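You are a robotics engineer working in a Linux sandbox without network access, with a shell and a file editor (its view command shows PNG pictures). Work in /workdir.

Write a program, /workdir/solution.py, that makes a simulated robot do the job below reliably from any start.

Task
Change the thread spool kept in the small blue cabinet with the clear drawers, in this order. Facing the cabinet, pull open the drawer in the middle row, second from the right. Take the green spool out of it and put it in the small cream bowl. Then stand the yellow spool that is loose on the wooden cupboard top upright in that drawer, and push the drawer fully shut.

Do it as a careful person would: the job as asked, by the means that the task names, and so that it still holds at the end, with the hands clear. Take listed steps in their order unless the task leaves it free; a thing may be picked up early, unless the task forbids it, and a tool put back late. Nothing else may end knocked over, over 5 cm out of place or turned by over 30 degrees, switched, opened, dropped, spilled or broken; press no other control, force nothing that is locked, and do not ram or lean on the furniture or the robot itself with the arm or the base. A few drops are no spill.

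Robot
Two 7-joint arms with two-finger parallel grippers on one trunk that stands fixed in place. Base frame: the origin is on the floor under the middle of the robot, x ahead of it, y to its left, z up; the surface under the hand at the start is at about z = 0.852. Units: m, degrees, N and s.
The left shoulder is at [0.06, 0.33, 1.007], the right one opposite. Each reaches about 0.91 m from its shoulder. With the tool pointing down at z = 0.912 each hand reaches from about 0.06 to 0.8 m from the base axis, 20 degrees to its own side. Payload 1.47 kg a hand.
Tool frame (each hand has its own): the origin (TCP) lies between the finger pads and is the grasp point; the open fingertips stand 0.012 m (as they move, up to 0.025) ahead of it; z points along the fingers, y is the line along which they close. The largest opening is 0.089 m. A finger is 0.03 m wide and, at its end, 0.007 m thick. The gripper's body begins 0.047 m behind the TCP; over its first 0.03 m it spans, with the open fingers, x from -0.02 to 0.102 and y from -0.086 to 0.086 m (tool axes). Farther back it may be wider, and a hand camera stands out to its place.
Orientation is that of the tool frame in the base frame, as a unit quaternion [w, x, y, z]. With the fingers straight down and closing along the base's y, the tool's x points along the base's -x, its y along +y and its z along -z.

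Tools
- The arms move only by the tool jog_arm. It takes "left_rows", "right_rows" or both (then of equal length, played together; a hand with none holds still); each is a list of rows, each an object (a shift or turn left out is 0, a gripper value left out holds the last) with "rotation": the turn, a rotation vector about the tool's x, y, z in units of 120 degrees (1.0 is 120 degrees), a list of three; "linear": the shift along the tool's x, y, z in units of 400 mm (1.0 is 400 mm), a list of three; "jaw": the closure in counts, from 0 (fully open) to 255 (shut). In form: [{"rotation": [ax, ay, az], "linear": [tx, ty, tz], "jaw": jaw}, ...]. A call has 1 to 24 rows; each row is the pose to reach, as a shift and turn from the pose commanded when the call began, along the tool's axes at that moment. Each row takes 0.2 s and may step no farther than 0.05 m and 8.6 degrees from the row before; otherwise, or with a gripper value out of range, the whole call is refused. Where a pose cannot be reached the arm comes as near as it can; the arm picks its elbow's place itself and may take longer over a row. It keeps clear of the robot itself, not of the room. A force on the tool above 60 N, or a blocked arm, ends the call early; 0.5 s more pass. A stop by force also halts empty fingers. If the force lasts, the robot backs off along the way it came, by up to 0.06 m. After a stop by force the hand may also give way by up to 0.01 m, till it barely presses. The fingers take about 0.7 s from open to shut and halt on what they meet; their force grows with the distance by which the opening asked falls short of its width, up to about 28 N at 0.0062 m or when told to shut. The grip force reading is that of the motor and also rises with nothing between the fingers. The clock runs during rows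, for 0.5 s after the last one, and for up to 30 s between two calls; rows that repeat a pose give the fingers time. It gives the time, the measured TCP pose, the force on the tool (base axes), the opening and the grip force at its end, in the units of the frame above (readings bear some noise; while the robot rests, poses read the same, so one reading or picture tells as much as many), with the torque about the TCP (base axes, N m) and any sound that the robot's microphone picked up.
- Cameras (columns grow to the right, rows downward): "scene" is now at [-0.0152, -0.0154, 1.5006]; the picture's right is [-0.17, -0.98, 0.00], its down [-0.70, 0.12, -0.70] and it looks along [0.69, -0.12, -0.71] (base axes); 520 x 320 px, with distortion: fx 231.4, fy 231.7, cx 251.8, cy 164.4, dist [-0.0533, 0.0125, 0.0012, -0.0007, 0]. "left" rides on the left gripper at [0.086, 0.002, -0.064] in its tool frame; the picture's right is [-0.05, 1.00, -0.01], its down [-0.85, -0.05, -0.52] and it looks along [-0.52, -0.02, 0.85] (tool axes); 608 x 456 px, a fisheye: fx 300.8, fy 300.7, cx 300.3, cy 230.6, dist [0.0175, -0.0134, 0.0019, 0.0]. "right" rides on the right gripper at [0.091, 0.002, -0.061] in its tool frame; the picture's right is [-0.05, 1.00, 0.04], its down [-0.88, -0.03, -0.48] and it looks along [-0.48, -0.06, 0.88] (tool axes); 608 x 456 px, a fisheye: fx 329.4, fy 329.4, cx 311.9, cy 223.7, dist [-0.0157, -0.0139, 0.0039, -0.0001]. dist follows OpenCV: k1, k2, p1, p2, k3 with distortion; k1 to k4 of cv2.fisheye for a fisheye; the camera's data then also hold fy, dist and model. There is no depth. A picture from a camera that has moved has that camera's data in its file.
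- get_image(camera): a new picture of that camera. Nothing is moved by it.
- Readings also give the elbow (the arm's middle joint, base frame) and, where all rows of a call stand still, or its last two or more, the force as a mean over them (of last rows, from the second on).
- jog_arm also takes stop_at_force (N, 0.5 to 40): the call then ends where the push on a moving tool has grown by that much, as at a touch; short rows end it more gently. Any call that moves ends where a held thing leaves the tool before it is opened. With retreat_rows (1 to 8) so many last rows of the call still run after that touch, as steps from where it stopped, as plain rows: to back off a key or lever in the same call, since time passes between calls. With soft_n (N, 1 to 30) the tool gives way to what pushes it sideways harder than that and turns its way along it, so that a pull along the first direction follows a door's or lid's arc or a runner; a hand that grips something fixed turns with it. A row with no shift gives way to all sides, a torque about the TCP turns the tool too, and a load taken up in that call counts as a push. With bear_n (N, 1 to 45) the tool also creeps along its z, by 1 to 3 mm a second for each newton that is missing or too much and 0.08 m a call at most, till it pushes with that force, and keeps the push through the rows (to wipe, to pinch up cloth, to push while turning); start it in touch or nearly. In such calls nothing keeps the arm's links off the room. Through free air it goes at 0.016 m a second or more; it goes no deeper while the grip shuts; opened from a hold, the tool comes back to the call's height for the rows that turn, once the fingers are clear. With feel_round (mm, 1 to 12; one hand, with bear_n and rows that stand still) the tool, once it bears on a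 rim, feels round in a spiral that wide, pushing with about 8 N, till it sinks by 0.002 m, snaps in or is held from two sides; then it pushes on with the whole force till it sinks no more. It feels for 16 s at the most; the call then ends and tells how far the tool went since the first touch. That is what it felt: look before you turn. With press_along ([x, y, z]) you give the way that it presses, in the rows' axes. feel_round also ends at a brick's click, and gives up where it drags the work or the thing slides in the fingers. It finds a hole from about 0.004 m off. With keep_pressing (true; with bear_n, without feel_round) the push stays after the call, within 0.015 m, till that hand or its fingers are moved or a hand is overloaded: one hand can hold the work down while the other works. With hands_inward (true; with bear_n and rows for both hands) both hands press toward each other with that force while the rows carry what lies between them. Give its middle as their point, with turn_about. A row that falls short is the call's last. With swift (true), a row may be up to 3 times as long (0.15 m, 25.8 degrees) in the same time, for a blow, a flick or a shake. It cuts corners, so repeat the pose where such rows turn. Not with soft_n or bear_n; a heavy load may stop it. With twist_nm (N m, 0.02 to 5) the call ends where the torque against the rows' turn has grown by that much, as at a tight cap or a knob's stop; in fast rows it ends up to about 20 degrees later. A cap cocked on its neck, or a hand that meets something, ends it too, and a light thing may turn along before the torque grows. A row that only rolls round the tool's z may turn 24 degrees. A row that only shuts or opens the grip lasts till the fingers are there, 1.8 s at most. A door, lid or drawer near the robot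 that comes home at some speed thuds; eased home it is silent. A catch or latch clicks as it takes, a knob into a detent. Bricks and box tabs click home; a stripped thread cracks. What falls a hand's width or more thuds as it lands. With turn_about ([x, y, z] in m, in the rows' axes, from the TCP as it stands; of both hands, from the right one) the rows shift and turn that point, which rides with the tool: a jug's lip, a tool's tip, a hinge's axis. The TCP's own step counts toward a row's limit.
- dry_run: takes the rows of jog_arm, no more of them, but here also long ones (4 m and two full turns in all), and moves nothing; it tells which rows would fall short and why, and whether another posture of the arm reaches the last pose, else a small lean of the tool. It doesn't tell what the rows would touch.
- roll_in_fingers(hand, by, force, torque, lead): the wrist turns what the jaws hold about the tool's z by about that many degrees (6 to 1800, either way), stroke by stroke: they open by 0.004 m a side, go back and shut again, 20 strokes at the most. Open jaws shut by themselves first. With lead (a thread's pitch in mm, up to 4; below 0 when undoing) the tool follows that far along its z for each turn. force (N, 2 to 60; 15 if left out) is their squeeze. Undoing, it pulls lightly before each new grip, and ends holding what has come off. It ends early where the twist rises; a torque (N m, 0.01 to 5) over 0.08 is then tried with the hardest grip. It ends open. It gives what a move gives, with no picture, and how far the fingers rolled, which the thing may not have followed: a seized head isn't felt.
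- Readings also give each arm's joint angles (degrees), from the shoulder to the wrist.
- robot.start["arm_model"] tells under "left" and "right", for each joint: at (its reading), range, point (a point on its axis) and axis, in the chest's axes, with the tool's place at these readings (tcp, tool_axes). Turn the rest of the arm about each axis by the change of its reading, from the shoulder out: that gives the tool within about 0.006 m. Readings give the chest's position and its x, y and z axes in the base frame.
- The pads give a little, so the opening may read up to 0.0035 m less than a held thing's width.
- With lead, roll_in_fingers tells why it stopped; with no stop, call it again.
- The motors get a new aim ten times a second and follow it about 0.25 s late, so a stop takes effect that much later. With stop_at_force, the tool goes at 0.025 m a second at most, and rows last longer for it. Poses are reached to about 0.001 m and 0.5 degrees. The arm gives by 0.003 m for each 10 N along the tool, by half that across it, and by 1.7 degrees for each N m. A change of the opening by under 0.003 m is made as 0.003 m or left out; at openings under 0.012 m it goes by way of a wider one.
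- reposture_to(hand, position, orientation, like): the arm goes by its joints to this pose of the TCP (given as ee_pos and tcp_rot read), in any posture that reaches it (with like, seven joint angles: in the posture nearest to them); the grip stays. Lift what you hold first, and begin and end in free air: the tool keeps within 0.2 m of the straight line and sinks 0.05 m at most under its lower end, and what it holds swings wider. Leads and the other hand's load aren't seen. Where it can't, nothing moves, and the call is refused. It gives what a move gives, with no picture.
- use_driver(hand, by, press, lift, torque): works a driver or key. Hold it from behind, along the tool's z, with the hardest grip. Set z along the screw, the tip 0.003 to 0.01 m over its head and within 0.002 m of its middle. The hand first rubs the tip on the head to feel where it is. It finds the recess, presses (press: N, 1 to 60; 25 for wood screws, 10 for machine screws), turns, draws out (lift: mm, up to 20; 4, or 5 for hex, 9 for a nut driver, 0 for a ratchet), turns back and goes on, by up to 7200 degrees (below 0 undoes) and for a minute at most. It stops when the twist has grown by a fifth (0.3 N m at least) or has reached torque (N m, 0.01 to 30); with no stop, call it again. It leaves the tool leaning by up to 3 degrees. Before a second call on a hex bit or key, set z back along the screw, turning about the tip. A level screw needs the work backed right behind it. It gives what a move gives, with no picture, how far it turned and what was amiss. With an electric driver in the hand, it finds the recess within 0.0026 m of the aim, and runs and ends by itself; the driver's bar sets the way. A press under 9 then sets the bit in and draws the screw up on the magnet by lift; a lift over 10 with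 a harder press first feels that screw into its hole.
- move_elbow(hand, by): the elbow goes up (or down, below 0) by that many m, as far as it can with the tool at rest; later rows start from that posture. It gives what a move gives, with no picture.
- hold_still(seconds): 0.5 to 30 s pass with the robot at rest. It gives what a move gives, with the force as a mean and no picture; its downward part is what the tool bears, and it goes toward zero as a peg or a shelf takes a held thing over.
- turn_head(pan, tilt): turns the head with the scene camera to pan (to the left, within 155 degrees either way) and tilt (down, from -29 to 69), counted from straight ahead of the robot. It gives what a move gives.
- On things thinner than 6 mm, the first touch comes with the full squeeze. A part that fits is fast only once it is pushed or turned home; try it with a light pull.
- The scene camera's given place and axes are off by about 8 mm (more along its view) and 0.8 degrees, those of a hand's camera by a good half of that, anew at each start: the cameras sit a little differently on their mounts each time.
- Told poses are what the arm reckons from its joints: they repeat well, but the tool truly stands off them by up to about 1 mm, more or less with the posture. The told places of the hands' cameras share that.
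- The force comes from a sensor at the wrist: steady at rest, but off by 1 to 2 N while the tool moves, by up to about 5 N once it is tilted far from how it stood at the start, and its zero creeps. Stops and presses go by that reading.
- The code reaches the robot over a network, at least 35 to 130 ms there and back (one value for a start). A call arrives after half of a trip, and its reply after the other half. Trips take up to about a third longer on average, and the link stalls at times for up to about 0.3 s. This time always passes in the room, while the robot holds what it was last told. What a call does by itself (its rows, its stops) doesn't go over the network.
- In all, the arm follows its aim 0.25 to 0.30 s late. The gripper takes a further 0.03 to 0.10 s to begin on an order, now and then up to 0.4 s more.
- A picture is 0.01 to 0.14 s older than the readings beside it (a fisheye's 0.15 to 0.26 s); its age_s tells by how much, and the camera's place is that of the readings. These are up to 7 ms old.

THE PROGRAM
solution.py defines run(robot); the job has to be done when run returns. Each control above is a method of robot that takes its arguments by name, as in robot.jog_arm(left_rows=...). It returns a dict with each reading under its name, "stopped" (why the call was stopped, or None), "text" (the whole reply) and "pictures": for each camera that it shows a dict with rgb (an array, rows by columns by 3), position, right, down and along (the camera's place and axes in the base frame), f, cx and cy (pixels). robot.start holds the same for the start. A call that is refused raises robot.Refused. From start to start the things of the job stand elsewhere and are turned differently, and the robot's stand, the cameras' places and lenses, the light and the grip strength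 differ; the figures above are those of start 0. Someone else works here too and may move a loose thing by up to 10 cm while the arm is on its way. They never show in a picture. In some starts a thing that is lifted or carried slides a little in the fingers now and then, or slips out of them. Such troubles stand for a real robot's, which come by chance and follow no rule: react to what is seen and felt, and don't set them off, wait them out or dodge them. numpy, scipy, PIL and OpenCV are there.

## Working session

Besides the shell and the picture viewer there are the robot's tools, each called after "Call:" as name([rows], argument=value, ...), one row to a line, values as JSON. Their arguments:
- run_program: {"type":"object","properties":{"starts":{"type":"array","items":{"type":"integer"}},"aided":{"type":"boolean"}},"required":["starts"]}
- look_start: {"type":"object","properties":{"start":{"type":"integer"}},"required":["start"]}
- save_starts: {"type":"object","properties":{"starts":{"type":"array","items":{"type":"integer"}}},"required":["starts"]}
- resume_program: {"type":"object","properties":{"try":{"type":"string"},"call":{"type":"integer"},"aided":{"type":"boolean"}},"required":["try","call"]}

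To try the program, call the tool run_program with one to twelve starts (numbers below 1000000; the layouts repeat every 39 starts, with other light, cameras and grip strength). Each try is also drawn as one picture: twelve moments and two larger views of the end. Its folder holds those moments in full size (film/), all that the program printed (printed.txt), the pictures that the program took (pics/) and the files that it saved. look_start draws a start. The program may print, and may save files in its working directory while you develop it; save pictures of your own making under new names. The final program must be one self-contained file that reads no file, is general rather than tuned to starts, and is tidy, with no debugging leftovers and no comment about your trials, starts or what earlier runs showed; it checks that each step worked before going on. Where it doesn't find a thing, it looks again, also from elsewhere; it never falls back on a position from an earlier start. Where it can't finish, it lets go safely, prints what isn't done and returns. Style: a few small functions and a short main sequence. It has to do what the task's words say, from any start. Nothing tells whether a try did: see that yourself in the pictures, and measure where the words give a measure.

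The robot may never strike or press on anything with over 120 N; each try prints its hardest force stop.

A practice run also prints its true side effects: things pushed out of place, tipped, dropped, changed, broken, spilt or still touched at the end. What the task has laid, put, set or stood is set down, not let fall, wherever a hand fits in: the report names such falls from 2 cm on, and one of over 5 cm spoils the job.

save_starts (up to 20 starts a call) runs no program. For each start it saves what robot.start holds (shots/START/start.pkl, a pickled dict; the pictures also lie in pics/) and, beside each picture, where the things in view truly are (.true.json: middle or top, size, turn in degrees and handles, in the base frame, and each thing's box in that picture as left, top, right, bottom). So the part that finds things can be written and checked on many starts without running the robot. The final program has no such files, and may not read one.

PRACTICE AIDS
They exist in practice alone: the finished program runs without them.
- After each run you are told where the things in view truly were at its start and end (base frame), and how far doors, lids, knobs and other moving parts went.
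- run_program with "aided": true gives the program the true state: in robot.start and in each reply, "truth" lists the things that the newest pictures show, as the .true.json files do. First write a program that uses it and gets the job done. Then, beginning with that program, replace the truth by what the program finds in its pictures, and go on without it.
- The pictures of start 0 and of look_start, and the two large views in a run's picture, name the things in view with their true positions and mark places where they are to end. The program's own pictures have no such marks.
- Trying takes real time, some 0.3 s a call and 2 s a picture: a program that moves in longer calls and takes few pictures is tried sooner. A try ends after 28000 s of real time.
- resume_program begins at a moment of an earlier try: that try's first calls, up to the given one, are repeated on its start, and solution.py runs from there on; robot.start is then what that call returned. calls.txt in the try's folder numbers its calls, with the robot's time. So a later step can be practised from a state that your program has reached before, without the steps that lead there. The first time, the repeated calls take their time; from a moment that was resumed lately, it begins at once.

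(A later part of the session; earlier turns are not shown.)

Call:
run_program(starts=[126,127,128,129,130,131,132,133,134,135,136,137], aided=true)

```text
start 126: the program ran to its end; ended at 231 s after 136 calls; force stops 0; side effects: none; picture: runs/051_start126/film.png
truly, at the start (base frame, m): middle third trimmings cabinet drawer middle [0.702, 0.214, 0.957], slid to 0.0 (shut 0.0, open 0.133); small bowl middle [0.419, 0.173, 0.883], turned -23.0 degrees; thread spool middle [0.683, -0.064, 0.882], turned -150.0 degrees; middle third trimmings cabinet drawer inside top [0.703, 0.214, 0.942], turned -84.0 degrees; dial middle [0.548, -0.097, 0.909], turned to 0.0 degrees (shut 0.0, open 355.0); drying timer middle [0.548, -0.097, 0.876], turned -84.0 degrees; top right trimmings cabinet drawer middle [0.713, 0.106, 1.029], slid to 0.0 (shut 0.0, open 0.133); button middle [0.638, 0.329, 1.015], turned 96.0 degrees; button middle [0.714, 0.13, 1.015], turned -43.0 degrees; water bottle cap middle [0.722, -0.328, 1.067], turned -84.0 degrees; button middle [0.626, 0.437, 1.015], turned -84.0 degrees; middle right trimmings cabinet drawer middle [0.713, 0.106, 0.957], slid to 0.0 (shut 0.0, open 0.133); button middle [0.689, 0.179, 1.015], turned 12.0 degrees; button middle [0.701, 0.132, 0.944], turned -70.0 degrees; button middle [0.677, 0.349, 1.015], turned -8.0 degrees; button middle [0.657, 0.099, 0.872], turned -84.0 degrees
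truly, at the end (base frame, m): middle third trimmings cabinet drawer middle [0.702, 0.214, 0.957], slid to -0.0 (shut 0.0, open 0.133); thread spool middle [0.417, 0.171, 0.89], turned -103.0 degrees; small bowl middle [0.419, 0.173, 0.883], turned -23.0 degrees; thread spool middle [0.672, 0.211, 0.966], turned -104.0 degrees; button middle [0.638, 0.329, 1.015], turned 96.0 degrees; button middle [0.626, 0.437, 1.015], turned -84.0 degrees; button middle [0.677, 0.349, 1.015], turned -8.0 degrees; top second trimmings cabinet drawer middle [0.69, 0.322, 1.029], slid to 0.0 (shut 0.0, open 0.133); top left trimmings cabinet drawer middle [0.679, 0.43, 1.029], slid to 0.0 (shut 0.0, open 0.133); water bottle cap middle [0.722, -0.328, 1.067], turned -84.0 degrees
truly, parts that move: middle third trimmings cabinet drawer slides from 0 (shut) to 133 (open) mm: 0 at the start, 0 to 132.7 on the way, -0 at the end; dial turns from 0 (shut) to 355 (open) degrees: 0 at the start, 0 to 0 on the way, 0 at the end; top right trimmings cabinet drawer slides from 0 (shut) to 133 (open) mm: 0 at the start, 0 to 0 on the way, 0 at the end; middle right trimmings cabinet drawer slides from 0 (shut) to 133 (open) mm: 0 at the start, 0 to 0 on the way, 0 at the end; top third trimmings cabinet drawer slides from 0 (shut) to 133 (open) mm: 0 at the start, 0 to 0 on the way, 0 at the end; bottom right trimmings cabinet drawer slides from 0 (shut) to 133 (open) mm: 0 at the start, 0 to 0 on the way, 0 at the end; top second trimmings cabinet drawer slides from 0 (shut) to 133 (open) mm: 0 at the start, 0 to 0 on the way, 0 at the end; top left trimmings cabinet drawer slides from 0 (shut) to 133 (open) mm: 0 at the start, 0 to 0 on the way, 0 at the end
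The spool is changed and the drawer is shut.
cpu 26 calls 136

start 127: the program ran to its end; ended at 238 s after 146 calls; force stops 0; side effects: none; picture: runs/051_start127/film.png
truly, at the start (base frame, m): middle third trimmings cabinet drawer middle [0.777, 0.212, 0.968], slid to 0.0257 (shut 0.0, open 0.134); thread spool middle [0.752, 0.179, 0.976], turned 0.0 degrees; small bowl middle [0.598, 0.102, 0.894], turned -117.0 degrees; thread spool middle [0.549, -0.153, 0.891], turned -123.0 degrees; middle third trimmings cabinet drawer inside top [0.779, 0.212, 0.953], turned -84.0 degrees
truly, at the end (base frame, m): middle third trimmings cabinet drawer middle [0.803, 0.215, 0.968], slid to -0.0 (shut 0.0, open 0.134); thread spool middle [0.597, 0.103, 0.899], turned 59.0 degrees; small bowl middle [0.598, 0.102, 0.894], turned -117.0 degrees; thread spool middle [0.778, 0.212, 0.976], turned -93.0 degrees; middle third trimmings cabinet drawer inside top [0.805, 0.215, 0.953], turned -84.0 degrees
truly, parts that move: middle third trimmings cabinet drawer slides from 0 (shut) to 134 (open) mm: 25.7 at the start, -0 to 133.9 on the way, -0 at the end; dial turns from 0 (shut) to 355 (open) degrees: 0 at the start, 0 to 0 on the way, 0 at the end; spotlight switch rocker turns from -7 (shut) to 7 (open) degrees: 7 at the start, 7 to 7 on the way, 7 at the end; top right trimmings cabinet drawer slides from 0 (shut) to 134 (open) mm: 0 at the start, 0 to 0 on the way, 0 at the end; middle right trimmings cabinet drawer slides from 0 (shut) to 134 (open) mm: 0 at the start, 0 to 0 on the way, 0 at the end; top third trimmings cabinet drawer slides from 0 (shut) to 134 (open) mm: 0 at the start, 0 to 0 on the way, 0 at the end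; bottom right trimmings cabinet drawer slides from 0 (shut) to 134 (open) mm: 0 at the start, 0 to 0 on the way, 0 at the end; top second trimmings cabinet drawer slides from 0 (shut) to 134 (open) mm: 0 at the start, 0 to 0 on the way, 0 at the end
The spool is changed and the drawer is shut.
cpu 31 calls 146

start 128: the program ran to its end; ended at 269 s after 160 calls; force stops 0; side effects: none; picture: runs/051_start128/film.png
truly, at the start (base frame, m): middle third trimmings cabinet drawer middle [0.606, 0.166, 0.823], slid to 0.0 (shut 0.0, open 0.116); small bowl middle [0.601, -0.141, 0.757], turned 93.0 degrees; thread spool middle [0.396, -0.294, 0.757], turned 151.0 degrees; button middle [0.552, 0.268, 0.874], turned -85.0 degrees; button middle [0.57, 0.191, 0.874], turned -53.0 degrees; top second trimmings cabinet drawer middle [0.598, 0.261, 0.886], slid to 0.0 (shut 0.0, open 0.116); button middle [0.543, 0.362, 0.874], turned -85.0 degrees; dial middle [0.479, -0.233, 0.781], turned to 0.0 degrees (shut 0.0, open 355.0); top right trimmings cabinet drawer middle [0.615, 0.072, 0.886], slid to 0.0 (shut 0.0, open 0.116); top third trimmings cabinet drawer middle [0.606, 0.166, 0.886], slid to 0.0 (shut 0.0, open 0.116); water bottle cap middle [0.617, -0.308, 0.906], turned -85.0 degrees; top left trimmings cabinet drawer middle [0.589, 0.355, 0.886], slid to 0.0 (shut 0.0, open 0.116); button middle [0.587, 0.136, 0.874], turned -78.0 degrees; drying timer middle [0.479, -0.233, 0.753], turned -85.0 degrees; middle second trimmings cabinet drawer middle [0.598, 0.261, 0.823], slid to 0.0 (shut 0.0, open 0.116); middle right trimmings cabinet drawer middle [0.615, 0.072, 0.823], slid to 0.0 (shut 0.0, open 0.116)
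truly, at the end (base frame, m): middle third trimmings cabinet drawer middle [0.606, 0.166, 0.823], slid to -0.0 (shut 0.0, open 0.116); thread spool middle [0.597, -0.142, 0.764], turned -6.0 degrees; small bowl middle [0.601, -0.141, 0.757], turned 93.0 degrees; thread spool middle [0.584, 0.164, 0.831], turned -170.0 degrees; button middle [0.543, 0.362, 0.874], turned -85.0 degrees
truly, parts that move: middle third trimmings cabinet drawer slides from 0 (shut) to 116 (open) mm: 0 at the start, 0 to 116.1 on the way, -0 at the end; top second trimmings cabinet drawer slides from 0 (shut) to 116 (open) mm: 0 at the start, 0 to 0 on the way, 0 at the end; dial turns from 0 (shut) to 355 (open) degrees: 0 at the start, 0 to 0 on the way, 0 at the end; top right trimmings cabinet drawer slides from 0 (shut) to 116 (open) mm: 0 at the start, 0 to 0 on the way, 0 at the end; top third trimmings cabinet drawer slides from 0 (shut) to 116 (open) mm: 0 at the start, 0 to 0 on the way, 0 at the end; top left trimmings cabinet drawer slides from 0 (shut) to 116 (open) mm: 0 at the start, 0 to 0 on the way, 0 at the end; middle second trimmings cabinet drawer slides from 0 (shut) to 116 (open) mm: 0 at the start, 0 to 0 on the way, 0 at the end; middle right trimmings cabinet drawer slides from 0 (shut) to 116 (open) mm: 0 at the start, 0 to 0 on the way, 0 at the end
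The spool is changed and the drawer is shut.
cpu 32 calls 160

start 129: the program ran to its end; ended at 258 s after 157 calls; force stops 0; side effects: none; picture: runs/051_start129/film.png
truly, at the start (base frame, m): middle third trimmings cabinet drawer middle [0.773, 0.065, 0.838], slid to 0.0 (shut 0.0, open 0.117); small bowl middle [0.602, -0.04, 0.77], turned -91.0 degrees; thread spool middle [0.663, -0.157, 0.769], turned 178.0 degrees; middle third trimmings cabinet drawer inside top [0.775, 0.065, 0.824], turned -95.0 degrees; dial middle [0.591, -0.151, 0.795], turned to 0.0 degrees (shut 0.0, open 355.0); drying timer middle [0.591, -0.151, 0.766], turned -95.0 degrees; button middle [0.737, 0.175, 0.889], turned 85.0 degrees; button middle [0.74, 0.001, 0.889], turned -50.0 degrees; top right trimmings cabinet drawer middle [0.766, -0.03, 0.901], slid to 0.0 (shut 0.0, open 0.117); button middle [0.744, 0.094, 0.889], turned -77.0 degrees; button middle [0.735, -0.038, 0.826], turned -135.0 degrees; button middle [0.745, 0.27, 0.889], turned -95.0 degrees; button middle [0.762, 0.181, 0.889], turned -97.0 degrees; top second trimmings cabinet drawer middle [0.781, 0.16, 0.901], slid to 0.0 (shut 0.0, open 0.117); water bottle cap middle [0.701, -0.407, 0.932], turned -95.0 degrees; button middle [0.785, -0.016, 0.889], turned -3.0 degrees
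truly, at the end (base frame, m): middle third trimmings cabinet drawer middle [0.773, 0.065, 0.838], slid to -0.0 (shut 0.0, open 0.117); thread spool middle [0.599, -0.039, 0.776], turned -102.0 degrees; small bowl middle [0.602, -0.04, 0.77], turned -91.0 degrees; thread spool middle [0.755, 0.067, 0.843], turned -151.0 degrees
truly, parts that move: middle third trimmings cabinet drawer slides from 0 (shut) to 117 (open) mm: 0 at the start, 0 to 116.9 on the way, -0 at the end; dial turns from 0 (shut) to 355 (open) degrees: 0 at the start, 0 to 0 on the way, 0 at the end; top right trimmings cabinet drawer slides from 0 (shut) to 117 (open) mm: 0 at the start, 0 to 0 on the way, 0 at the end; top second trimmings cabinet drawer slides from 0 (shut) to 117 (open) mm: 0 at the start, 0 to 0 on the way, 0 at the end; middle right trimmings cabinet drawer slides from 0 (shut) to 117 (open) mm: 0 at the start, 0 to 0 on the way, 0 at the end; top third trimmings cabinet drawer slides from 0 (shut) to 117 (open) mm: 0 at the start, 0 to 0 on the way, 0 at the end; bottom right trimmings cabinet drawer slides from 0 (shut) to 117 (open) mm: 0 at the start, 0 to 0 on the way, 0 at the end; spotlight switch rocker turns from -7 (shut) to 7 (open) degrees: 7 at the start, 7 to 7 on the way, 7 at the end
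The spool is changed and the drawer is shut.
cpu 31 calls 157

start 130: the program ran to its end; ended at 219 s after 139 calls; force stops 0; side effects: none; picture: runs/051_start130/film.png
truly, at the start (base frame, m): middle third trimmings cabinet drawer middle [0.698, 0.052, 0.94], slid to 0.0256 (shut 0.0, open 0.131); thread spool middle [0.66, 0.033, 0.946], turned 107.0 degrees; small bowl middle [0.461, 0.011, 0.868], turned 141.0 degrees; thread spool middle [0.647, -0.379, 0.863], turned -4.0 degrees; middle third trimmings cabinet drawer inside top [0.7, 0.052, 0.924], turned -95.0 degrees; button middle [0.696, -0.063, 0.997], turned -78.0 degrees; button middle [0.705, 0.13, 0.997], turned -62.0 degrees; button middle [0.707, 0.085, 0.997], turned -81.0 degrees; button middle [0.693, 0.28, 0.997], turned -95.0 degrees; button middle [0.672, -0.065, 0.926], turned 98.0 degrees; top right trimmings cabinet drawer middle [0.714, -0.057, 1.01], slid to 0.0 (shut 0.0, open 0.131); button middle [0.712, -0.027, 0.997], turned -55.0 degrees; top second trimmings cabinet drawer middle [0.733, 0.156, 1.01], slid to 0.0 (shut 0.0, open 0.131); button middle [0.73, 0.184, 0.997], turned -91.0 degrees; top third trimmings cabinet drawer middle [0.724, 0.05, 1.01], slid to 0.0 (shut 0.0, open 0.131); button middle [0.741, 0.136, 0.997], turned -19.0 degrees
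truly, at the end (base frame, m): middle third trimmings cabinet drawer middle [0.724, 0.05, 0.94], slid to -0.0 (shut 0.0, open 0.131); thread spool middle [0.468, -0.08, 0.871], turned 92.0 degrees; small bowl middle [0.459, -0.084, 0.868], turned 140.0 degrees; thread spool middle [0.706, 0.051, 0.946], turned 24.0 degrees; water bottle cap middle [0.64, -0.479, 1.046], turned -95.0 degrees; dial middle [0.498, -0.426, 0.892], turned to 0.0 degrees (shut 0.0, open 355.0); drying timer middle [0.498, -0.426, 0.86], turned -95.0 degrees
truly, parts that move: middle third trimmings cabinet drawer slides from 0 (shut) to 131 (open) mm: 25.6 at the start, -0 to 130.4 on the way, -0 at the end; top right trimmings cabinet drawer slides from 0 (shut) to 131 (open) mm: 0 at the start, 0 to 0 on the way, 0 at the end; top second trimmings cabinet drawer slides from 0 (shut) to 131 (open) mm: 0 at the start, 0 to 0 on the way, 0 at the end; top third trimmings cabinet drawer slides from 0 (shut) to 131 (open) mm: 0 at the start, 0 to 0 on the way, 0 at the end; dial turns from 0 (shut) to 355 (open) degrees: 0 at the start, 0 to 0 on the way, 0 at the end; top left trimmings cabinet drawer slides from 0 (shut) to 131 (open) mm: 0 at the start, 0 to 0 on the way, 0 at the end; middle left trimmings cabinet drawer slides from 0 (shut) to 131 (open) mm: 0 at the start, 0 to 0 on the way, 0 at the end; middle right trimmings cabinet drawer slides from 0 (shut) to 131 (open) mm: 0 at the start, 0 to 0 on the way, 0 at the end
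The spool is changed and the drawer is shut.
cpu 27 calls 139

start 131: the program ran to its end; ended at 214 s after 129 calls; force stops 0; side effects: none; picture: runs/051_start131/film.png
truly, at the start (base frame, m): middle third trimmings cabinet drawer middle [0.753, 0.042, 0.914], slid to 0.0 (shut 0.0, open 0.128); thread spool middle [0.756, 0.044, 0.922], turned 15.0 degrees; small bowl middle [0.52, 0.139, 0.84], turned 88.0 degrees; thread spool middle [0.655, -0.162, 0.841], turned 136.0 degrees; middle third trimmings cabinet drawer inside top [0.754, 0.041, 0.899], turned -96.0 degrees; dial middle [0.587, -0.302, 0.867], turned to 0.0 degrees (shut 0.0, open 355.0); button middle [0.704, 0.081, 0.97], turned 81.0 degrees; drying timer middle [0.587, -0.302, 0.835], turned -96.0 degrees; button middle [0.725, 0.031, 0.97], turned -107.0 degrees; top right trimmings cabinet drawer middle [0.741, -0.063, 0.983], slid to 0.0 (shut 0.0, open 0.128); button middle [0.731, -0.036, 0.97], turned -68.0 degrees; button middle [0.708, -0.079, 0.9], turned -33.0 degrees; button middle [0.727, 0.268, 0.97], turned 84.0 degrees; button middle [0.75, -0.082, 0.97], turned -41.0 degrees; button middle [0.756, 0.129, 0.97], turned -92.0 degrees; top second trimmings cabinet drawer middle [0.764, 0.146, 0.983], slid to 0.0 (shut 0.0, open 0.128)
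truly, at the end (base frame, m): middle third trimmings cabinet drawer middle [0.753, 0.042, 0.914], slid to -0.0 (shut 0.0, open 0.128); thread spool middle [0.517, 0.139, 0.847], turned 15.0 degrees; small bowl middle [0.52, 0.139, 0.84], turned 89.0 degrees; thread spool middle [0.726, 0.043, 0.922], turned 121.0 degrees; water bottle cap middle [0.661, -0.475, 1.006], turned -96.0 degrees
truly, parts that move: middle third trimmings cabinet drawer slides from 0 (shut) to 128 (open) mm: 0 at the start, 0 to 128.4 on the way, -0 at the end; dial turns from 0 (shut) to 355 (open) degrees: 0 at the start, 0 to 0 on the way, 0 at the end; top right trimmings cabinet drawer slides from 0 (shut) to 128 (open) mm: 0 at the start, 0 to 0 on the way, 0 at the end; top second trimmings cabinet drawer slides from 0 (shut) to 128 (open) mm: 0 at the start, 0 to 0 on the way, 0 at the end; top left trimmings cabinet drawer slides from 0 (shut) to 128 (open) mm: 0 at the start, 0 to 0 on the way, 0 at the end; middle right trimmings cabinet drawer slides from 0 (shut) to 128 (open) mm: 0 at the start, 0 to 0 on the way, 0 at the end; spotlight switch rocker turns from -7 (shut) to 7 (open) degrees: 7 at the start, 7 to 7 on the way, 7 at the end; top third trimmings cabinet drawer slides from 0 (shut) to 128 (open) mm: 0 at the start, 0 to 0 on the way, 0 at the end
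The spool is changed and the drawer is shut.
cpu 25 calls 129

start 132: the program ran to its end; ended at 293 s after 175 calls; force stops 0; side effects: none; picture: runs/051_start132/film.png
truly, at the start (base frame, m): middle third trimmings cabinet drawer middle [0.722, 0.096, 0.859], slid to 0.0 (shut 0.0, open 0.121); thread spool middle [0.682, 0.1, 0.866], turned 27.0 degrees; small bowl middle [0.617, -0.113, 0.789], turned -18.0 degrees; thread spool middle [0.492, -0.422, 0.79], turned 94.0 degrees; dial middle [0.522, -0.326, 0.815], turned to 0.0 degrees (shut 0.0, open 355.0); water bottle cap middle [0.654, -0.395, 0.965], turned -94.0 degrees; drying timer middle [0.522, -0.326, 0.785], turned -94.0 degrees; water bottle middle [0.654, -0.395, 0.869], turned -94.0 degrees; top right trimmings cabinet drawer middle [0.715, -0.003, 0.924], slid to 0.0 (shut 0.0, open 0.121); button middle [0.682, 0.21, 0.912], turned -94.0 degrees; button middle [0.695, 0.12, 0.912], turned -9.0 degrees; button middle [0.703, 0.026, 0.912], turned -118.0 degrees; button middle [0.729, 0.008, 0.912], turned -1.0 degrees; middle right trimmings cabinet drawer middle [0.715, -0.003, 0.859], slid to 0.0 (shut 0.0, open 0.121); top third trimmings cabinet drawer middle [0.722, 0.096, 0.924], slid to 0.0 (shut 0.0, open 0.121); button middle [0.721, 0.17, 0.912], turned -5.0 degrees
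truly, at the end (base frame, m): middle third trimmings cabinet drawer middle [0.722, 0.096, 0.859], slid to -0.0 (shut 0.0, open 0.121); thread spool middle [0.614, -0.114, 0.796], turned 26.0 degrees; small bowl middle [0.617, -0.114, 0.789], turned -18.0 degrees; thread spool middle [0.706, 0.097, 0.866], turned -161.0 degrees; water bottle cap middle [0.654, -0.395, 0.965], turned -94.0 degrees
truly, parts that move: middle third trimmings cabinet drawer slides from 0 (shut) to 121 (open) mm: 0 at the start, 0 to 121.3 on the way, -0 at the end; dial turns from 0 (shut) to 355 (open) degrees: 0 at the start, 0 to 0 on the way, 0 at the end; top right trimmings cabinet drawer slides from 0 (shut) to 121 (open) mm: 0 at the start, 0 to 0 on the way, 0 at the end; middle right trimmings cabinet drawer slides from 0 (shut) to 121 (open) mm: 0 at the start, 0 to 0 on the way, 0 at the end; top third trimmings cabinet drawer slides from 0 (shut) to 121 (open) mm: 0 at the start, 0 to 0 on the way, 0 at the end; top left trimmings cabinet drawer slides from 0 (shut) to 121 (open) mm: 0 at the start, 0 to 0 on the way, 0 at the end; top second trimmings cabinet drawer slides from 0 (shut) to 121 (open) mm: 0 at the start, 0 to 0 on the way, 0 at the end; bottom right trimmings cabinet drawer slides from 0 (shut) to 121 (open) mm: 0 at the start, 0 to 0 on the way, 0 at the end
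Setback: the yellow spool did not come along
Setback: the yellow spool is not seen where it was
The spool is changed and the drawer is shut.
cpu 35 calls 175

start 133: the program ran to its end; ended at 268 s after 188 calls; force stops 0; side effects: none; picture: runs/051_start133/film.png
truly, at the start (base frame, m): middle third trimmings cabinet drawer middle [0.641, 0.172, 0.938], slid to 0.0258 (shut 0.0, open 0.132); thread spool middle [0.655, 0.175, 0.944], turned -104.0 degrees; small bowl middle [0.54, -0.117, 0.863], turned -31.0 degrees; thread spool middle [0.768, -0.367, 0.86], turned 162.0 degrees; middle third trimmings cabinet drawer inside top [0.642, 0.172, 0.923], turned -85.0 degrees; button middle [0.614, 0.182, 0.996], turned 95.0 degrees; button middle [0.624, 0.075, 0.996], turned -85.0 degrees; button middle [0.605, 0.29, 0.996], turned -85.0 degrees; top third trimmings cabinet drawer middle [0.666, 0.174, 1.009], slid to 0.0 (shut 0.0, open 0.132); button middle [0.635, 0.258, 0.996], turned -34.0 degrees; top right trimmings cabinet drawer middle [0.676, 0.067, 1.009], slid to 0.0 (shut 0.0, open 0.132); button middle [0.672, 0.083, 0.996], turned -61.0 degrees; top second trimmings cabinet drawer middle [0.657, 0.281, 1.009], slid to 0.0 (shut 0.0, open 0.132); button middle [0.626, 0.051, 0.925], turned -76.0 degrees; button middle [0.596, 0.397, 0.996], turned -85.0 degrees; water bottle cap middle [0.676, -0.365, 1.052], turned -85.0 degrees
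truly, at the end (base frame, m): middle third trimmings cabinet drawer middle [0.641, 0.172, 0.938], slid to 0.0253 (shut 0.0, open 0.132); thread spool middle [0.537, -0.117, 0.867], turned -134.0 degrees; small bowl middle [0.54, -0.117, 0.863], turned -31.0 degrees; thread spool middle [0.768, -0.367, 0.86], turned 162.0 degrees; middle third trimmings cabinet drawer inside top [0.643, 0.172, 0.923], turned -85.0 degrees; button middle [0.605, 0.29, 0.996], turned -85.0 degrees; water bottle cap middle [0.676, -0.365, 1.052], turned -85.0 degrees; top left trimmings cabinet drawer middle [0.648, 0.389, 1.009], slid to 0.0 (shut 0.0, open 0.132); button middle [0.614, 0.182, 0.996], turned 95.0 degrees; top second trimmings cabinet drawer middle [0.657, 0.281, 1.009], slid to 0.0 (shut 0.0, open 0.132); dial middle [0.531, -0.409, 0.89], turned to 0.0 degrees (shut 0.0, open 355.0)
truly, parts that move: middle third trimmings cabinet drawer slides from 0 (shut) to 132 (open) mm: 25.8 at the start, 25.3 to 131.9 on the way, 25.3 at the end; top third trimmings cabinet drawer slides from 0 (shut) to 132 (open) mm: 0 at the start, 0 to 0 on the way, 0 at the end; top right trimmings cabinet drawer slides from 0 (shut) to 132 (open) mm: 0 at the start, 0 to 0 on the way, 0 at the end; top second trimmings cabinet drawer slides from 0 (shut) to 132 (open) mm: 0 at the start, 0 to 0 on the way, 0 at the end; top left trimmings cabinet drawer slides from 0 (shut) to 132 (open) mm: 0 at the start, 0 to 0 on the way, 0 at the end; middle second trimmings cabinet drawer slides from 0 (shut) to 132 (open) mm: 0 at the start, 0 to 0 on the way, 0 at the end; middle left trimmings cabinet drawer slides from 0 (shut) to 132 (open) mm: 0 at the start, 0 to 0 on the way, 0 at the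 end; dial turns from 0 (shut) to 355 (open) degrees: 0 at the start, 0 to 0 on the way, 0 at the end
Setback: no arm has room to get there
Setback: no arm has room to get there
Setback: no arm has room to get there
Setback: no arm has room to get there
Setback: no arm has room to get there
Setback: no arm has room to get there
Setback: no arm has room to get there
Setback: no arm has room to get there
Setback: no arm has room to get there
Setback: no arm has room to get there
Setback: no arm has room to get there
Setback: no arm has room to get there
Setback: no arm has room to get there
Not done: stand the yellow spool in the drawer; shut the drawer
cpu 52 calls 188

start 134: the program ran to its end; ended at 268 s after 160 calls; force stops 0; side effects: none; picture: runs/051_start134/film.png
truly, at the start (base frame, m): middle third trimmings cabinet drawer middle [0.785, 0.285, 0.842], slid to 0.0 (shut 0.0, open 0.117); small bowl middle [0.56, 0.14, 0.777], turned 150.0 degrees; thread spool middle [0.552, -0.006, 0.776], turned 150.0 degrees; dial middle [0.652, -0.006, 0.799], turned to 0.0 degrees (shut 0.0, open 355.0); button middle [0.717, 0.482, 0.894], turned 96.0 degrees; drying timer middle [0.652, -0.006, 0.771], turned -84.0 degrees; button middle [0.754, 0.352, 0.894], turned -99.0 degrees; button middle [0.757, 0.309, 0.894], turned -124.0 degrees; top second trimmings cabinet drawer middle [0.774, 0.381, 0.906], slid to 0.0 (shut 0.0, open 0.117); button middle [0.756, 0.475, 0.894], turned -44.0 degrees; top left trimmings cabinet drawer middle [0.764, 0.476, 0.906], slid to 0.0 (shut 0.0, open 0.117); button middle [0.785, 0.354, 0.894], turned -63.0 degrees; top third trimmings cabinet drawer middle [0.785, 0.285, 0.906], slid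 to 0.0 (shut 0.0, open 0.117); button middle [0.788, 0.279, 0.894], turned 25.0 degrees; crayon middle [0.768, 0.366, 0.832], turned 4.0 degrees; middle second trimmings cabinet drawer middle [0.774, 0.381, 0.842], slid to 0.0 (shut 0.0, open 0.117)
truly, at the end (base frame, m): middle third trimmings cabinet drawer middle [0.785, 0.285, 0.842], slid to -0.0 (shut 0.0, open 0.117); thread spool middle [0.559, 0.14, 0.783], turned 51.0 degrees; small bowl middle [0.56, 0.14, 0.777], turned 150.0 degrees; thread spool middle [0.765, 0.284, 0.85], turned -171.0 degrees
truly, parts that move: middle third trimmings cabinet drawer slides from 0 (shut) to 117 (open) mm: 0 at the start, 0 to 117.4 on the way, -0 at the end; dial turns from 0 (shut) to 355 (open) degrees: 0 at the start, 0 to 0 on the way, 0 at the end; top second trimmings cabinet drawer slides from 0 (shut) to 117 (open) mm: 0 at the start, 0 to 0 on the way, 0 at the end; top left trimmings cabinet drawer slides from 0 (shut) to 117 (open) mm: 0 at the start, 0 to 0 on the way, 0 at the end; top third trimmings cabinet drawer slides from 0 (shut) to 117 (open) mm: 0 at the start, 0 to 0 on the way, 0 at the end; middle second trimmings cabinet drawer slides from 0 (shut) to 117 (open) mm: 0 at the start, 0 to 0 on the way, 0 at the end; top right trimmings cabinet drawer slides from 0 (shut) to 117 (open) mm: 0 at the start, 0 to 0 on the way, 0 at the end; spotlight switch rocker turns from -7 (shut) to 7 (open) degrees: 7 at the start, 7 to 7 on the way, 7 at the end
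The spool is changed and the drawer is shut.
cpu 36 calls 160

start 135: the program ran to its end; ended at 544 s after 272 calls; force stops 0; side effects: none; picture: runs/051_start135/film.png
truly, at the start (base frame, m): middle third trimmings cabinet drawer middle [0.641, 0.156, 0.85], slid to 0.0 (shut 0.0, open 0.119); small bowl middle [0.449, 0.269, 0.781], turned 36.0 degrees; thread spool middle [0.389, -0.047, 0.783], turned 163.0 degrees; button middle [0.602, 0.364, 0.902], turned -92.0 degrees; button middle [0.64, 0.351, 0.902], turned -52.0 degrees; top left trimmings cabinet drawer middle [0.648, 0.351, 0.914], slid to 0.0 (shut 0.0, open 0.119); button middle [0.614, 0.225, 0.902], turned -104.0 degrees; top second trimmings cabinet drawer middle [0.644, 0.253, 0.914], slid to 0.0 (shut 0.0, open 0.119); button middle [0.638, 0.252, 0.902], turned -48.0 degrees; button middle [0.604, 0.187, 0.902], turned -83.0 degrees; middle left trimmings cabinet drawer middle [0.648, 0.351, 0.85], slid to 0.0 (shut 0.0, open 0.119); crayon middle [0.649, 0.326, 0.84], turned 1.0 degrees; crayon middle [0.65, 0.351, 0.84], turned -2.0 degrees; crayon middle [0.651, 0.376, 0.84], turned -5.0 degrees; crayon middle [0.647, 0.285, 0.84], turned 5.0 degrees; middle second trimmings cabinet drawer middle [0.644, 0.253, 0.85], slid to 0.0 (shut 0.0, open 0.119)
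truly, at the end (base frame, m): middle third trimmings cabinet drawer middle [0.641, 0.156, 0.85], slid to 0.0 (shut 0.0, open 0.119); small bowl middle [0.449, 0.269, 0.781], turned 36.0 degrees; thread spool middle [0.389, -0.047, 0.783], turned 163.0 degrees; water bottle cap middle [0.589, -0.328, 0.939], turned -92.0 degrees; spotlight switch rocker middle [0.723, -0.467, 1.136], turned to 7.0 degrees (shut -7.0, open 7.0)
truly, parts that move: middle third trimmings cabinet drawer slides from 0 (shut) to 119 (open) mm: 0 at the start, 0 to 0.5 on the way, 0 at the end; top left trimmings cabinet drawer slides from 0 (shut) to 119 (open) mm: 0 at the start, 0 to 0 on the way, 0 at the end; top second trimmings cabinet drawer slides from 0 (shut) to 119 (open) mm: 0 at the start, 0 to 0 on the way, 0 at the end; middle left trimmings cabinet drawer slides from 0 (shut) to 119 (open) mm: 0 at the start, 0 to 0 on the way, 0 at the end; middle second trimmings cabinet drawer slides from 0 (shut) to 119 (open) mm: 0 at the start, 0 to 0 on the way, 0 at the end; dial turns from 0 (shut) to 355 (open) degrees: 0 at the start, 0 to 0 on the way, 0 at the end; top third trimmings cabinet drawer slides from 0 (shut) to 119 (open) mm: 0 at the start, 0 to 0 on the way, 0 at the end; top right trimmings cabinet drawer slides from 0 (shut) to 119 (open) mm: 0 at the start, 0 to 0 on the way, 0 at the end
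Setback: the drawer did not go all the way
Setback: the drawer did not go all the way
Setback: the drawer did not go all the way
Setback: the drawer did not go all the way
Setback: the drawer did not go all the way
Setback: the drawer did not go all the way
Setback: the drawer did not go all the way
Setback: the drawer did not go all the way
Setback: the drawer did not go all the way
Setback: the drawer did not go all the way
Setback: the drawer did not go all the way
Setback: the drawer did not go all the way
Setback: the drawer did not go all the way
Setback: the drawer did not go all the way
Not done: open the drawer; put the green spool in the bowl; stand the yellow spool in the drawer; shut the drawer
cpu 16 calls 272

start 136: the program ran to its end; ended at 212 s after 129 calls; force stops 0; side effects: none; picture: runs/051_start136/film.png
truly, at the start (base frame, m): middle third trimmings cabinet drawer middle [0.653, 0.156, 0.925], slid to 0.0256 (shut 0.0, open 0.13); thread spool middle [0.652, 0.168, 0.932], turned -16.0 degrees; small bowl middle [0.397, 0.122, 0.853], turned -108.0 degrees; thread spool middle [0.592, -0.08, 0.851], turned 47.0 degrees; middle third trimmings cabinet drawer inside top [0.654, 0.156, 0.91], turned -92.0 degrees; button middle [0.634, 0.032, 0.982], turned 108.0 degrees; top right trimmings cabinet drawer middle [0.674, 0.049, 0.995], slid to 0.0 (shut 0.0, open 0.13); dial middle [0.488, -0.043, 0.877], turned to 0.0 degrees (shut 0.0, open 355.0); button middle [0.637, 0.04, 0.912], turned -39.0 degrees; drying timer middle [0.488, -0.043, 0.846], turned -92.0 degrees; middle right trimmings cabinet drawer middle [0.674, 0.049, 0.925], slid to 0.0 (shut 0.0, open 0.13); button middle [0.654, 0.138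, 0.982], turned -60.0 degrees; top third trimmings cabinet drawer middle [0.678, 0.155, 0.995], slid to 0.0 (shut 0.0, open 0.13); button middle [0.672, 0.161, 0.982], turned -88.0 degrees; button middle [0.633, 0.275, 0.982], turned -92.0 degrees; button middle [0.615, 0.038, 0.842], turned -85.0 degrees
truly, at the end (base frame, m): middle third trimmings cabinet drawer middle [0.678, 0.155, 0.925], slid to -0.0 (shut 0.0, open 0.13); thread spool middle [0.398, 0.122, 0.858], turned -31.0 degrees; small bowl middle [0.397, 0.122, 0.853], turned -108.0 degrees; thread spool middle [0.655, 0.156, 0.932], turned 63.0 degrees; water bottle cap middle [0.62, -0.372, 1.028], turned -92.0 degrees; button middle [0.633, 0.275, 0.982], turned -92.0 degrees; button middle [0.637, 0.381, 0.982], turned -92.0 degrees; button middle [0.655, 0.296, 0.982], turned -23.0 degrees
truly, parts that move: middle third trimmings cabinet drawer slides from 0 (shut) to 130 (open) mm: 25.6 at the start, 0 to 129.6 on the way, -0 at the end; top right trimmings cabinet drawer slides from 0 (shut) to 130 (open) mm: 0 at the start, 0 to 0 on the way, 0 at the end; dial turns from 0 (shut) to 355 (open) degrees: 0 at the start, 0 to 0 on the way, 0 at the end; middle right trimmings cabinet drawer slides from 0 (shut) to 130 (open) mm: 0 at the start, 0 to 0 on the way, 0 at the end; top third trimmings cabinet drawer slides from 0 (shut) to 130 (open) mm: 0 at the start, 0 to 0 on the way, 0 at the end; bottom right trimmings cabinet drawer slides from 0 (shut) to 130 (open) mm: 0 at the start, 0 to 0 on the way, 0 at the end; spotlight switch rocker turns from -7 (shut) to 7 (open) degrees: 7 at the start, 7 to 7 on the way, 7 at the end; top second trimmings cabinet drawer slides from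 0 (shut) to 130 (open) mm: 0 at the start, 0 to 0 on the way, 0 at the end
The spool is changed and the drawer is shut.
cpu 26 calls 129

start 137: the program ran to its end; ended at 358 s after 208 calls; force stops 0; side effects: none; picture: runs/051_start137/film.png
truly, at the start (base frame, m): middle third trimmings cabinet drawer middle [0.657, 0.133, 0.923], slid to 0.0 (shut 0.0, open 0.128); small bowl middle [0.427, 0.198, 0.85], turned 176.0 degrees; thread spool middle [0.371, 0.057, 0.848], turned 173.0 degrees; middle third trimmings cabinet drawer inside top [0.659, 0.133, 0.908], turned -95.0 degrees; top right trimmings cabinet drawer middle [0.647, 0.029, 0.992], slid to 0.0 (shut 0.0, open 0.128); dial middle [0.485, -0.212, 0.876], turned to 0.0 degrees (shut 0.0, open 355.0); middle right trimmings cabinet drawer middle [0.647, 0.029, 0.923], slid to 0.0 (shut 0.0, open 0.128); button middle [0.628, 0.359, 0.979], turned -95.0 degrees; button middle [0.642, 0.243, 0.979], turned -74.0 degrees; button middle [0.637, 0.138, 0.979], turned -117.0 degrees; top third trimmings cabinet drawer middle [0.657, 0.133, 0.992], slid to 0.0 (shut 0.0, open 0.128); drying timer middle [0.485, -0.212, 0.844], turned -95.0 degrees; top second trimmings cabinet drawer middle [0.667, 0.238, 0.992], slid to 0.0 (shut 0.0, open 0.128); button middle [0.668, 0.343, 0.979], turned 125.0 degrees; top left trimmings cabinet drawer middle [0.677, 0.342, 0.992], slid to 0.0 (shut 0.0, open 0.128); button middle [0.672, 0.257, 0.979], turned 111.0 degrees
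truly, at the end (base frame, m): middle third trimmings cabinet drawer middle [0.657, 0.133, 0.923], slid to -0.0 (shut 0.0, open 0.128); thread spool middle [0.425, 0.198, 0.855], turned -20.0 degrees; small bowl middle [0.427, 0.198, 0.85], turned 176.0 degrees; thread spool middle [0.626, 0.137, 0.929], turned -142.0 degrees; water bottle cap middle [0.573, -0.385, 1.034], turned -95.0 degrees; button middle [0.628, 0.359, 0.979], turned -95.0 degrees; water bottle middle [0.573, -0.385, 0.933], turned -95.0 degrees; button middle [0.642, 0.243, 0.979], turned -74.0 degrees; dial middle [0.485, -0.212, 0.876], turned to 0.0 degrees (shut 0.0, open 355.0); spotlight switch rocker middle [0.708, -0.543, 1.231], turned to 7.0 degrees (shut -7.0, open 7.0); top left trimmings cabinet drawer middle [0.677, 0.342, 0.992], slid to 0.0 (shut 0.0, open 0.128); top second trimmings cabinet drawer middle [0.667, 0.238, 0.992], slid to 0.0 (shut 0.0, open 0.128)
truly, parts that move: middle third trimmings cabinet drawer slides from 0 (shut) to 128 (open) mm: 0 at the start, 0 to 128.5 on the way, -0 at the end; top right trimmings cabinet drawer slides from 0 (shut) to 128 (open) mm: 0 at the start, 0 to 0 on the way, 0 at the end; dial turns from 0 (shut) to 355 (open) degrees: 0 at the start, 0 to 0 on the way, 0 at the end; middle right trimmings cabinet drawer slides from 0 (shut) to 128 (open) mm: 0 at the start, 0 to 0 on the way, 0 at the end; top third trimmings cabinet drawer slides from 0 (shut) to 128 (open) mm: 0 at the start, 0 to 0 on the way, 0 at the end; top second trimmings cabinet drawer slides from 0 (shut) to 128 (open) mm: 0 at the start, 0 to 0 on the way, 0 at the end; top left trimmings cabinet drawer slides from 0 (shut) to 128 (open) mm: 0 at the start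, 0 to 0 on the way, 0 at the end; bottom right trimmings cabinet drawer slides from 0 (shut) to 128 (open) mm: 0 at the start, 0 to 0 on the way, 0 at the end
Setback: the drawer did not go all the way
Setback: the drawer did not go all the way
The spool is changed and the drawer is shut.
cpu 39 calls 208
```

```bash
cd /workdir && ls && wc -l dev/p*.py && cat lg.sh rs.sh brief.sh mk.sh /tmp/ed.py
```

```text
brief.sh
ctx.sh
dev
gs.sh
lg.sh
m.png
m2.png
mk.sh
o0.txt
o1.txt
pics
rs.sh
runs
shots
solution.py
start0
summ.py
t.py
  333 dev/p1.py
  139 dev/p2.py
  217 dev/p3.py
  303 dev/p4.py
  220 dev/p5.py
   32 dev/plan.py
 1244 total
# lg.sh dir [grep pattern]
sed 's/  */ /g; s/\[ /[/g; s/ \]/]/g; s/STOP stopped in row/STOP/; s/array//g; s/: the force on the tool changed.*//' $1/log.txt | grep -E "${2:-.}" | cut -c1-${3:-170}
# rs.sh dir : compact recovery log
sh lg.sh $1 '^# see (green|yellow) 1|^#!|^# way' 170 | sed -E "s/# see (.)[a-z]* 1 q 0 /\1/; s/ [-0-9.]+ [-0-9.]+\] True err.* ([0-9]+)$/]U\1/; s/ [-0-9.]+ [-0-9.]+\] False err.* ([0-9]+)$/]L\1/; s/\.[0-9]*//g; s/# way \(//; s/'//g; s/ mark -[0-9.]*\)//; s/\(\[//; s/\]\),//; s/left,/l/; s/right,/r/; s/#! //; s/Setback/TA/" | awk '{k=substr($0,1,2)=="y["; if(p && !k) print l; if(!k) print; p=k; l=$0} END{if(p) print l}' | tr '\n' '|' | sed 's/DROP/\nDROP/g'; echo
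# brief.sh dirs...
for d in "$@"; do echo "== $d"; sh lg.sh $d '^#!|^# way|^# others|^# cab|^# drawer|REFUSED' 130 | sed "s/# way (//; s/'//g; s/ mark -[0-9.]*)//; s/(\[//; s/\]),//; s/# //; s/left,/L/; s/right,/R/" | tr '\n' '|'; echo; done
cd /workdir; cat dev/p1.py dev/p2.py dev/p3.py dev/p4.py dev/p5.py "$@" dev/hook.py > solution.py; python3 -c "import solution"
def sub(f,a,b,n=1):
    p=f'/workdir/dev/{f}.py'; s=open(p).read()
    assert s.count(a)>=1,('missing',f,a)
    assert n==0 or s.count(a)==n,('many',f,a)
    open(p,'w').write(s.replace(a,b))
def fn(f,name,new):
    """replace a top-level def (or method if name starts with '.')"""
    import re
    p=f'/workdir/dev/{f}.py'; s=open(p).read()
    if name[0]=='.':
        m=re.search(r'^    def %s\(.*?(?=\n\n    def |\n\n    @|\n\n\n|\n\Z)'%name[1:],s,re.S|re.M)
    else: m=re.search(r'^def %s\(.*?(?=\n\n\n|\n\Z)'%name,s,re.S|re.M)
    open(p,'w').write(s[:m.start()]+new.strip('\n')+s[m.end():])
```

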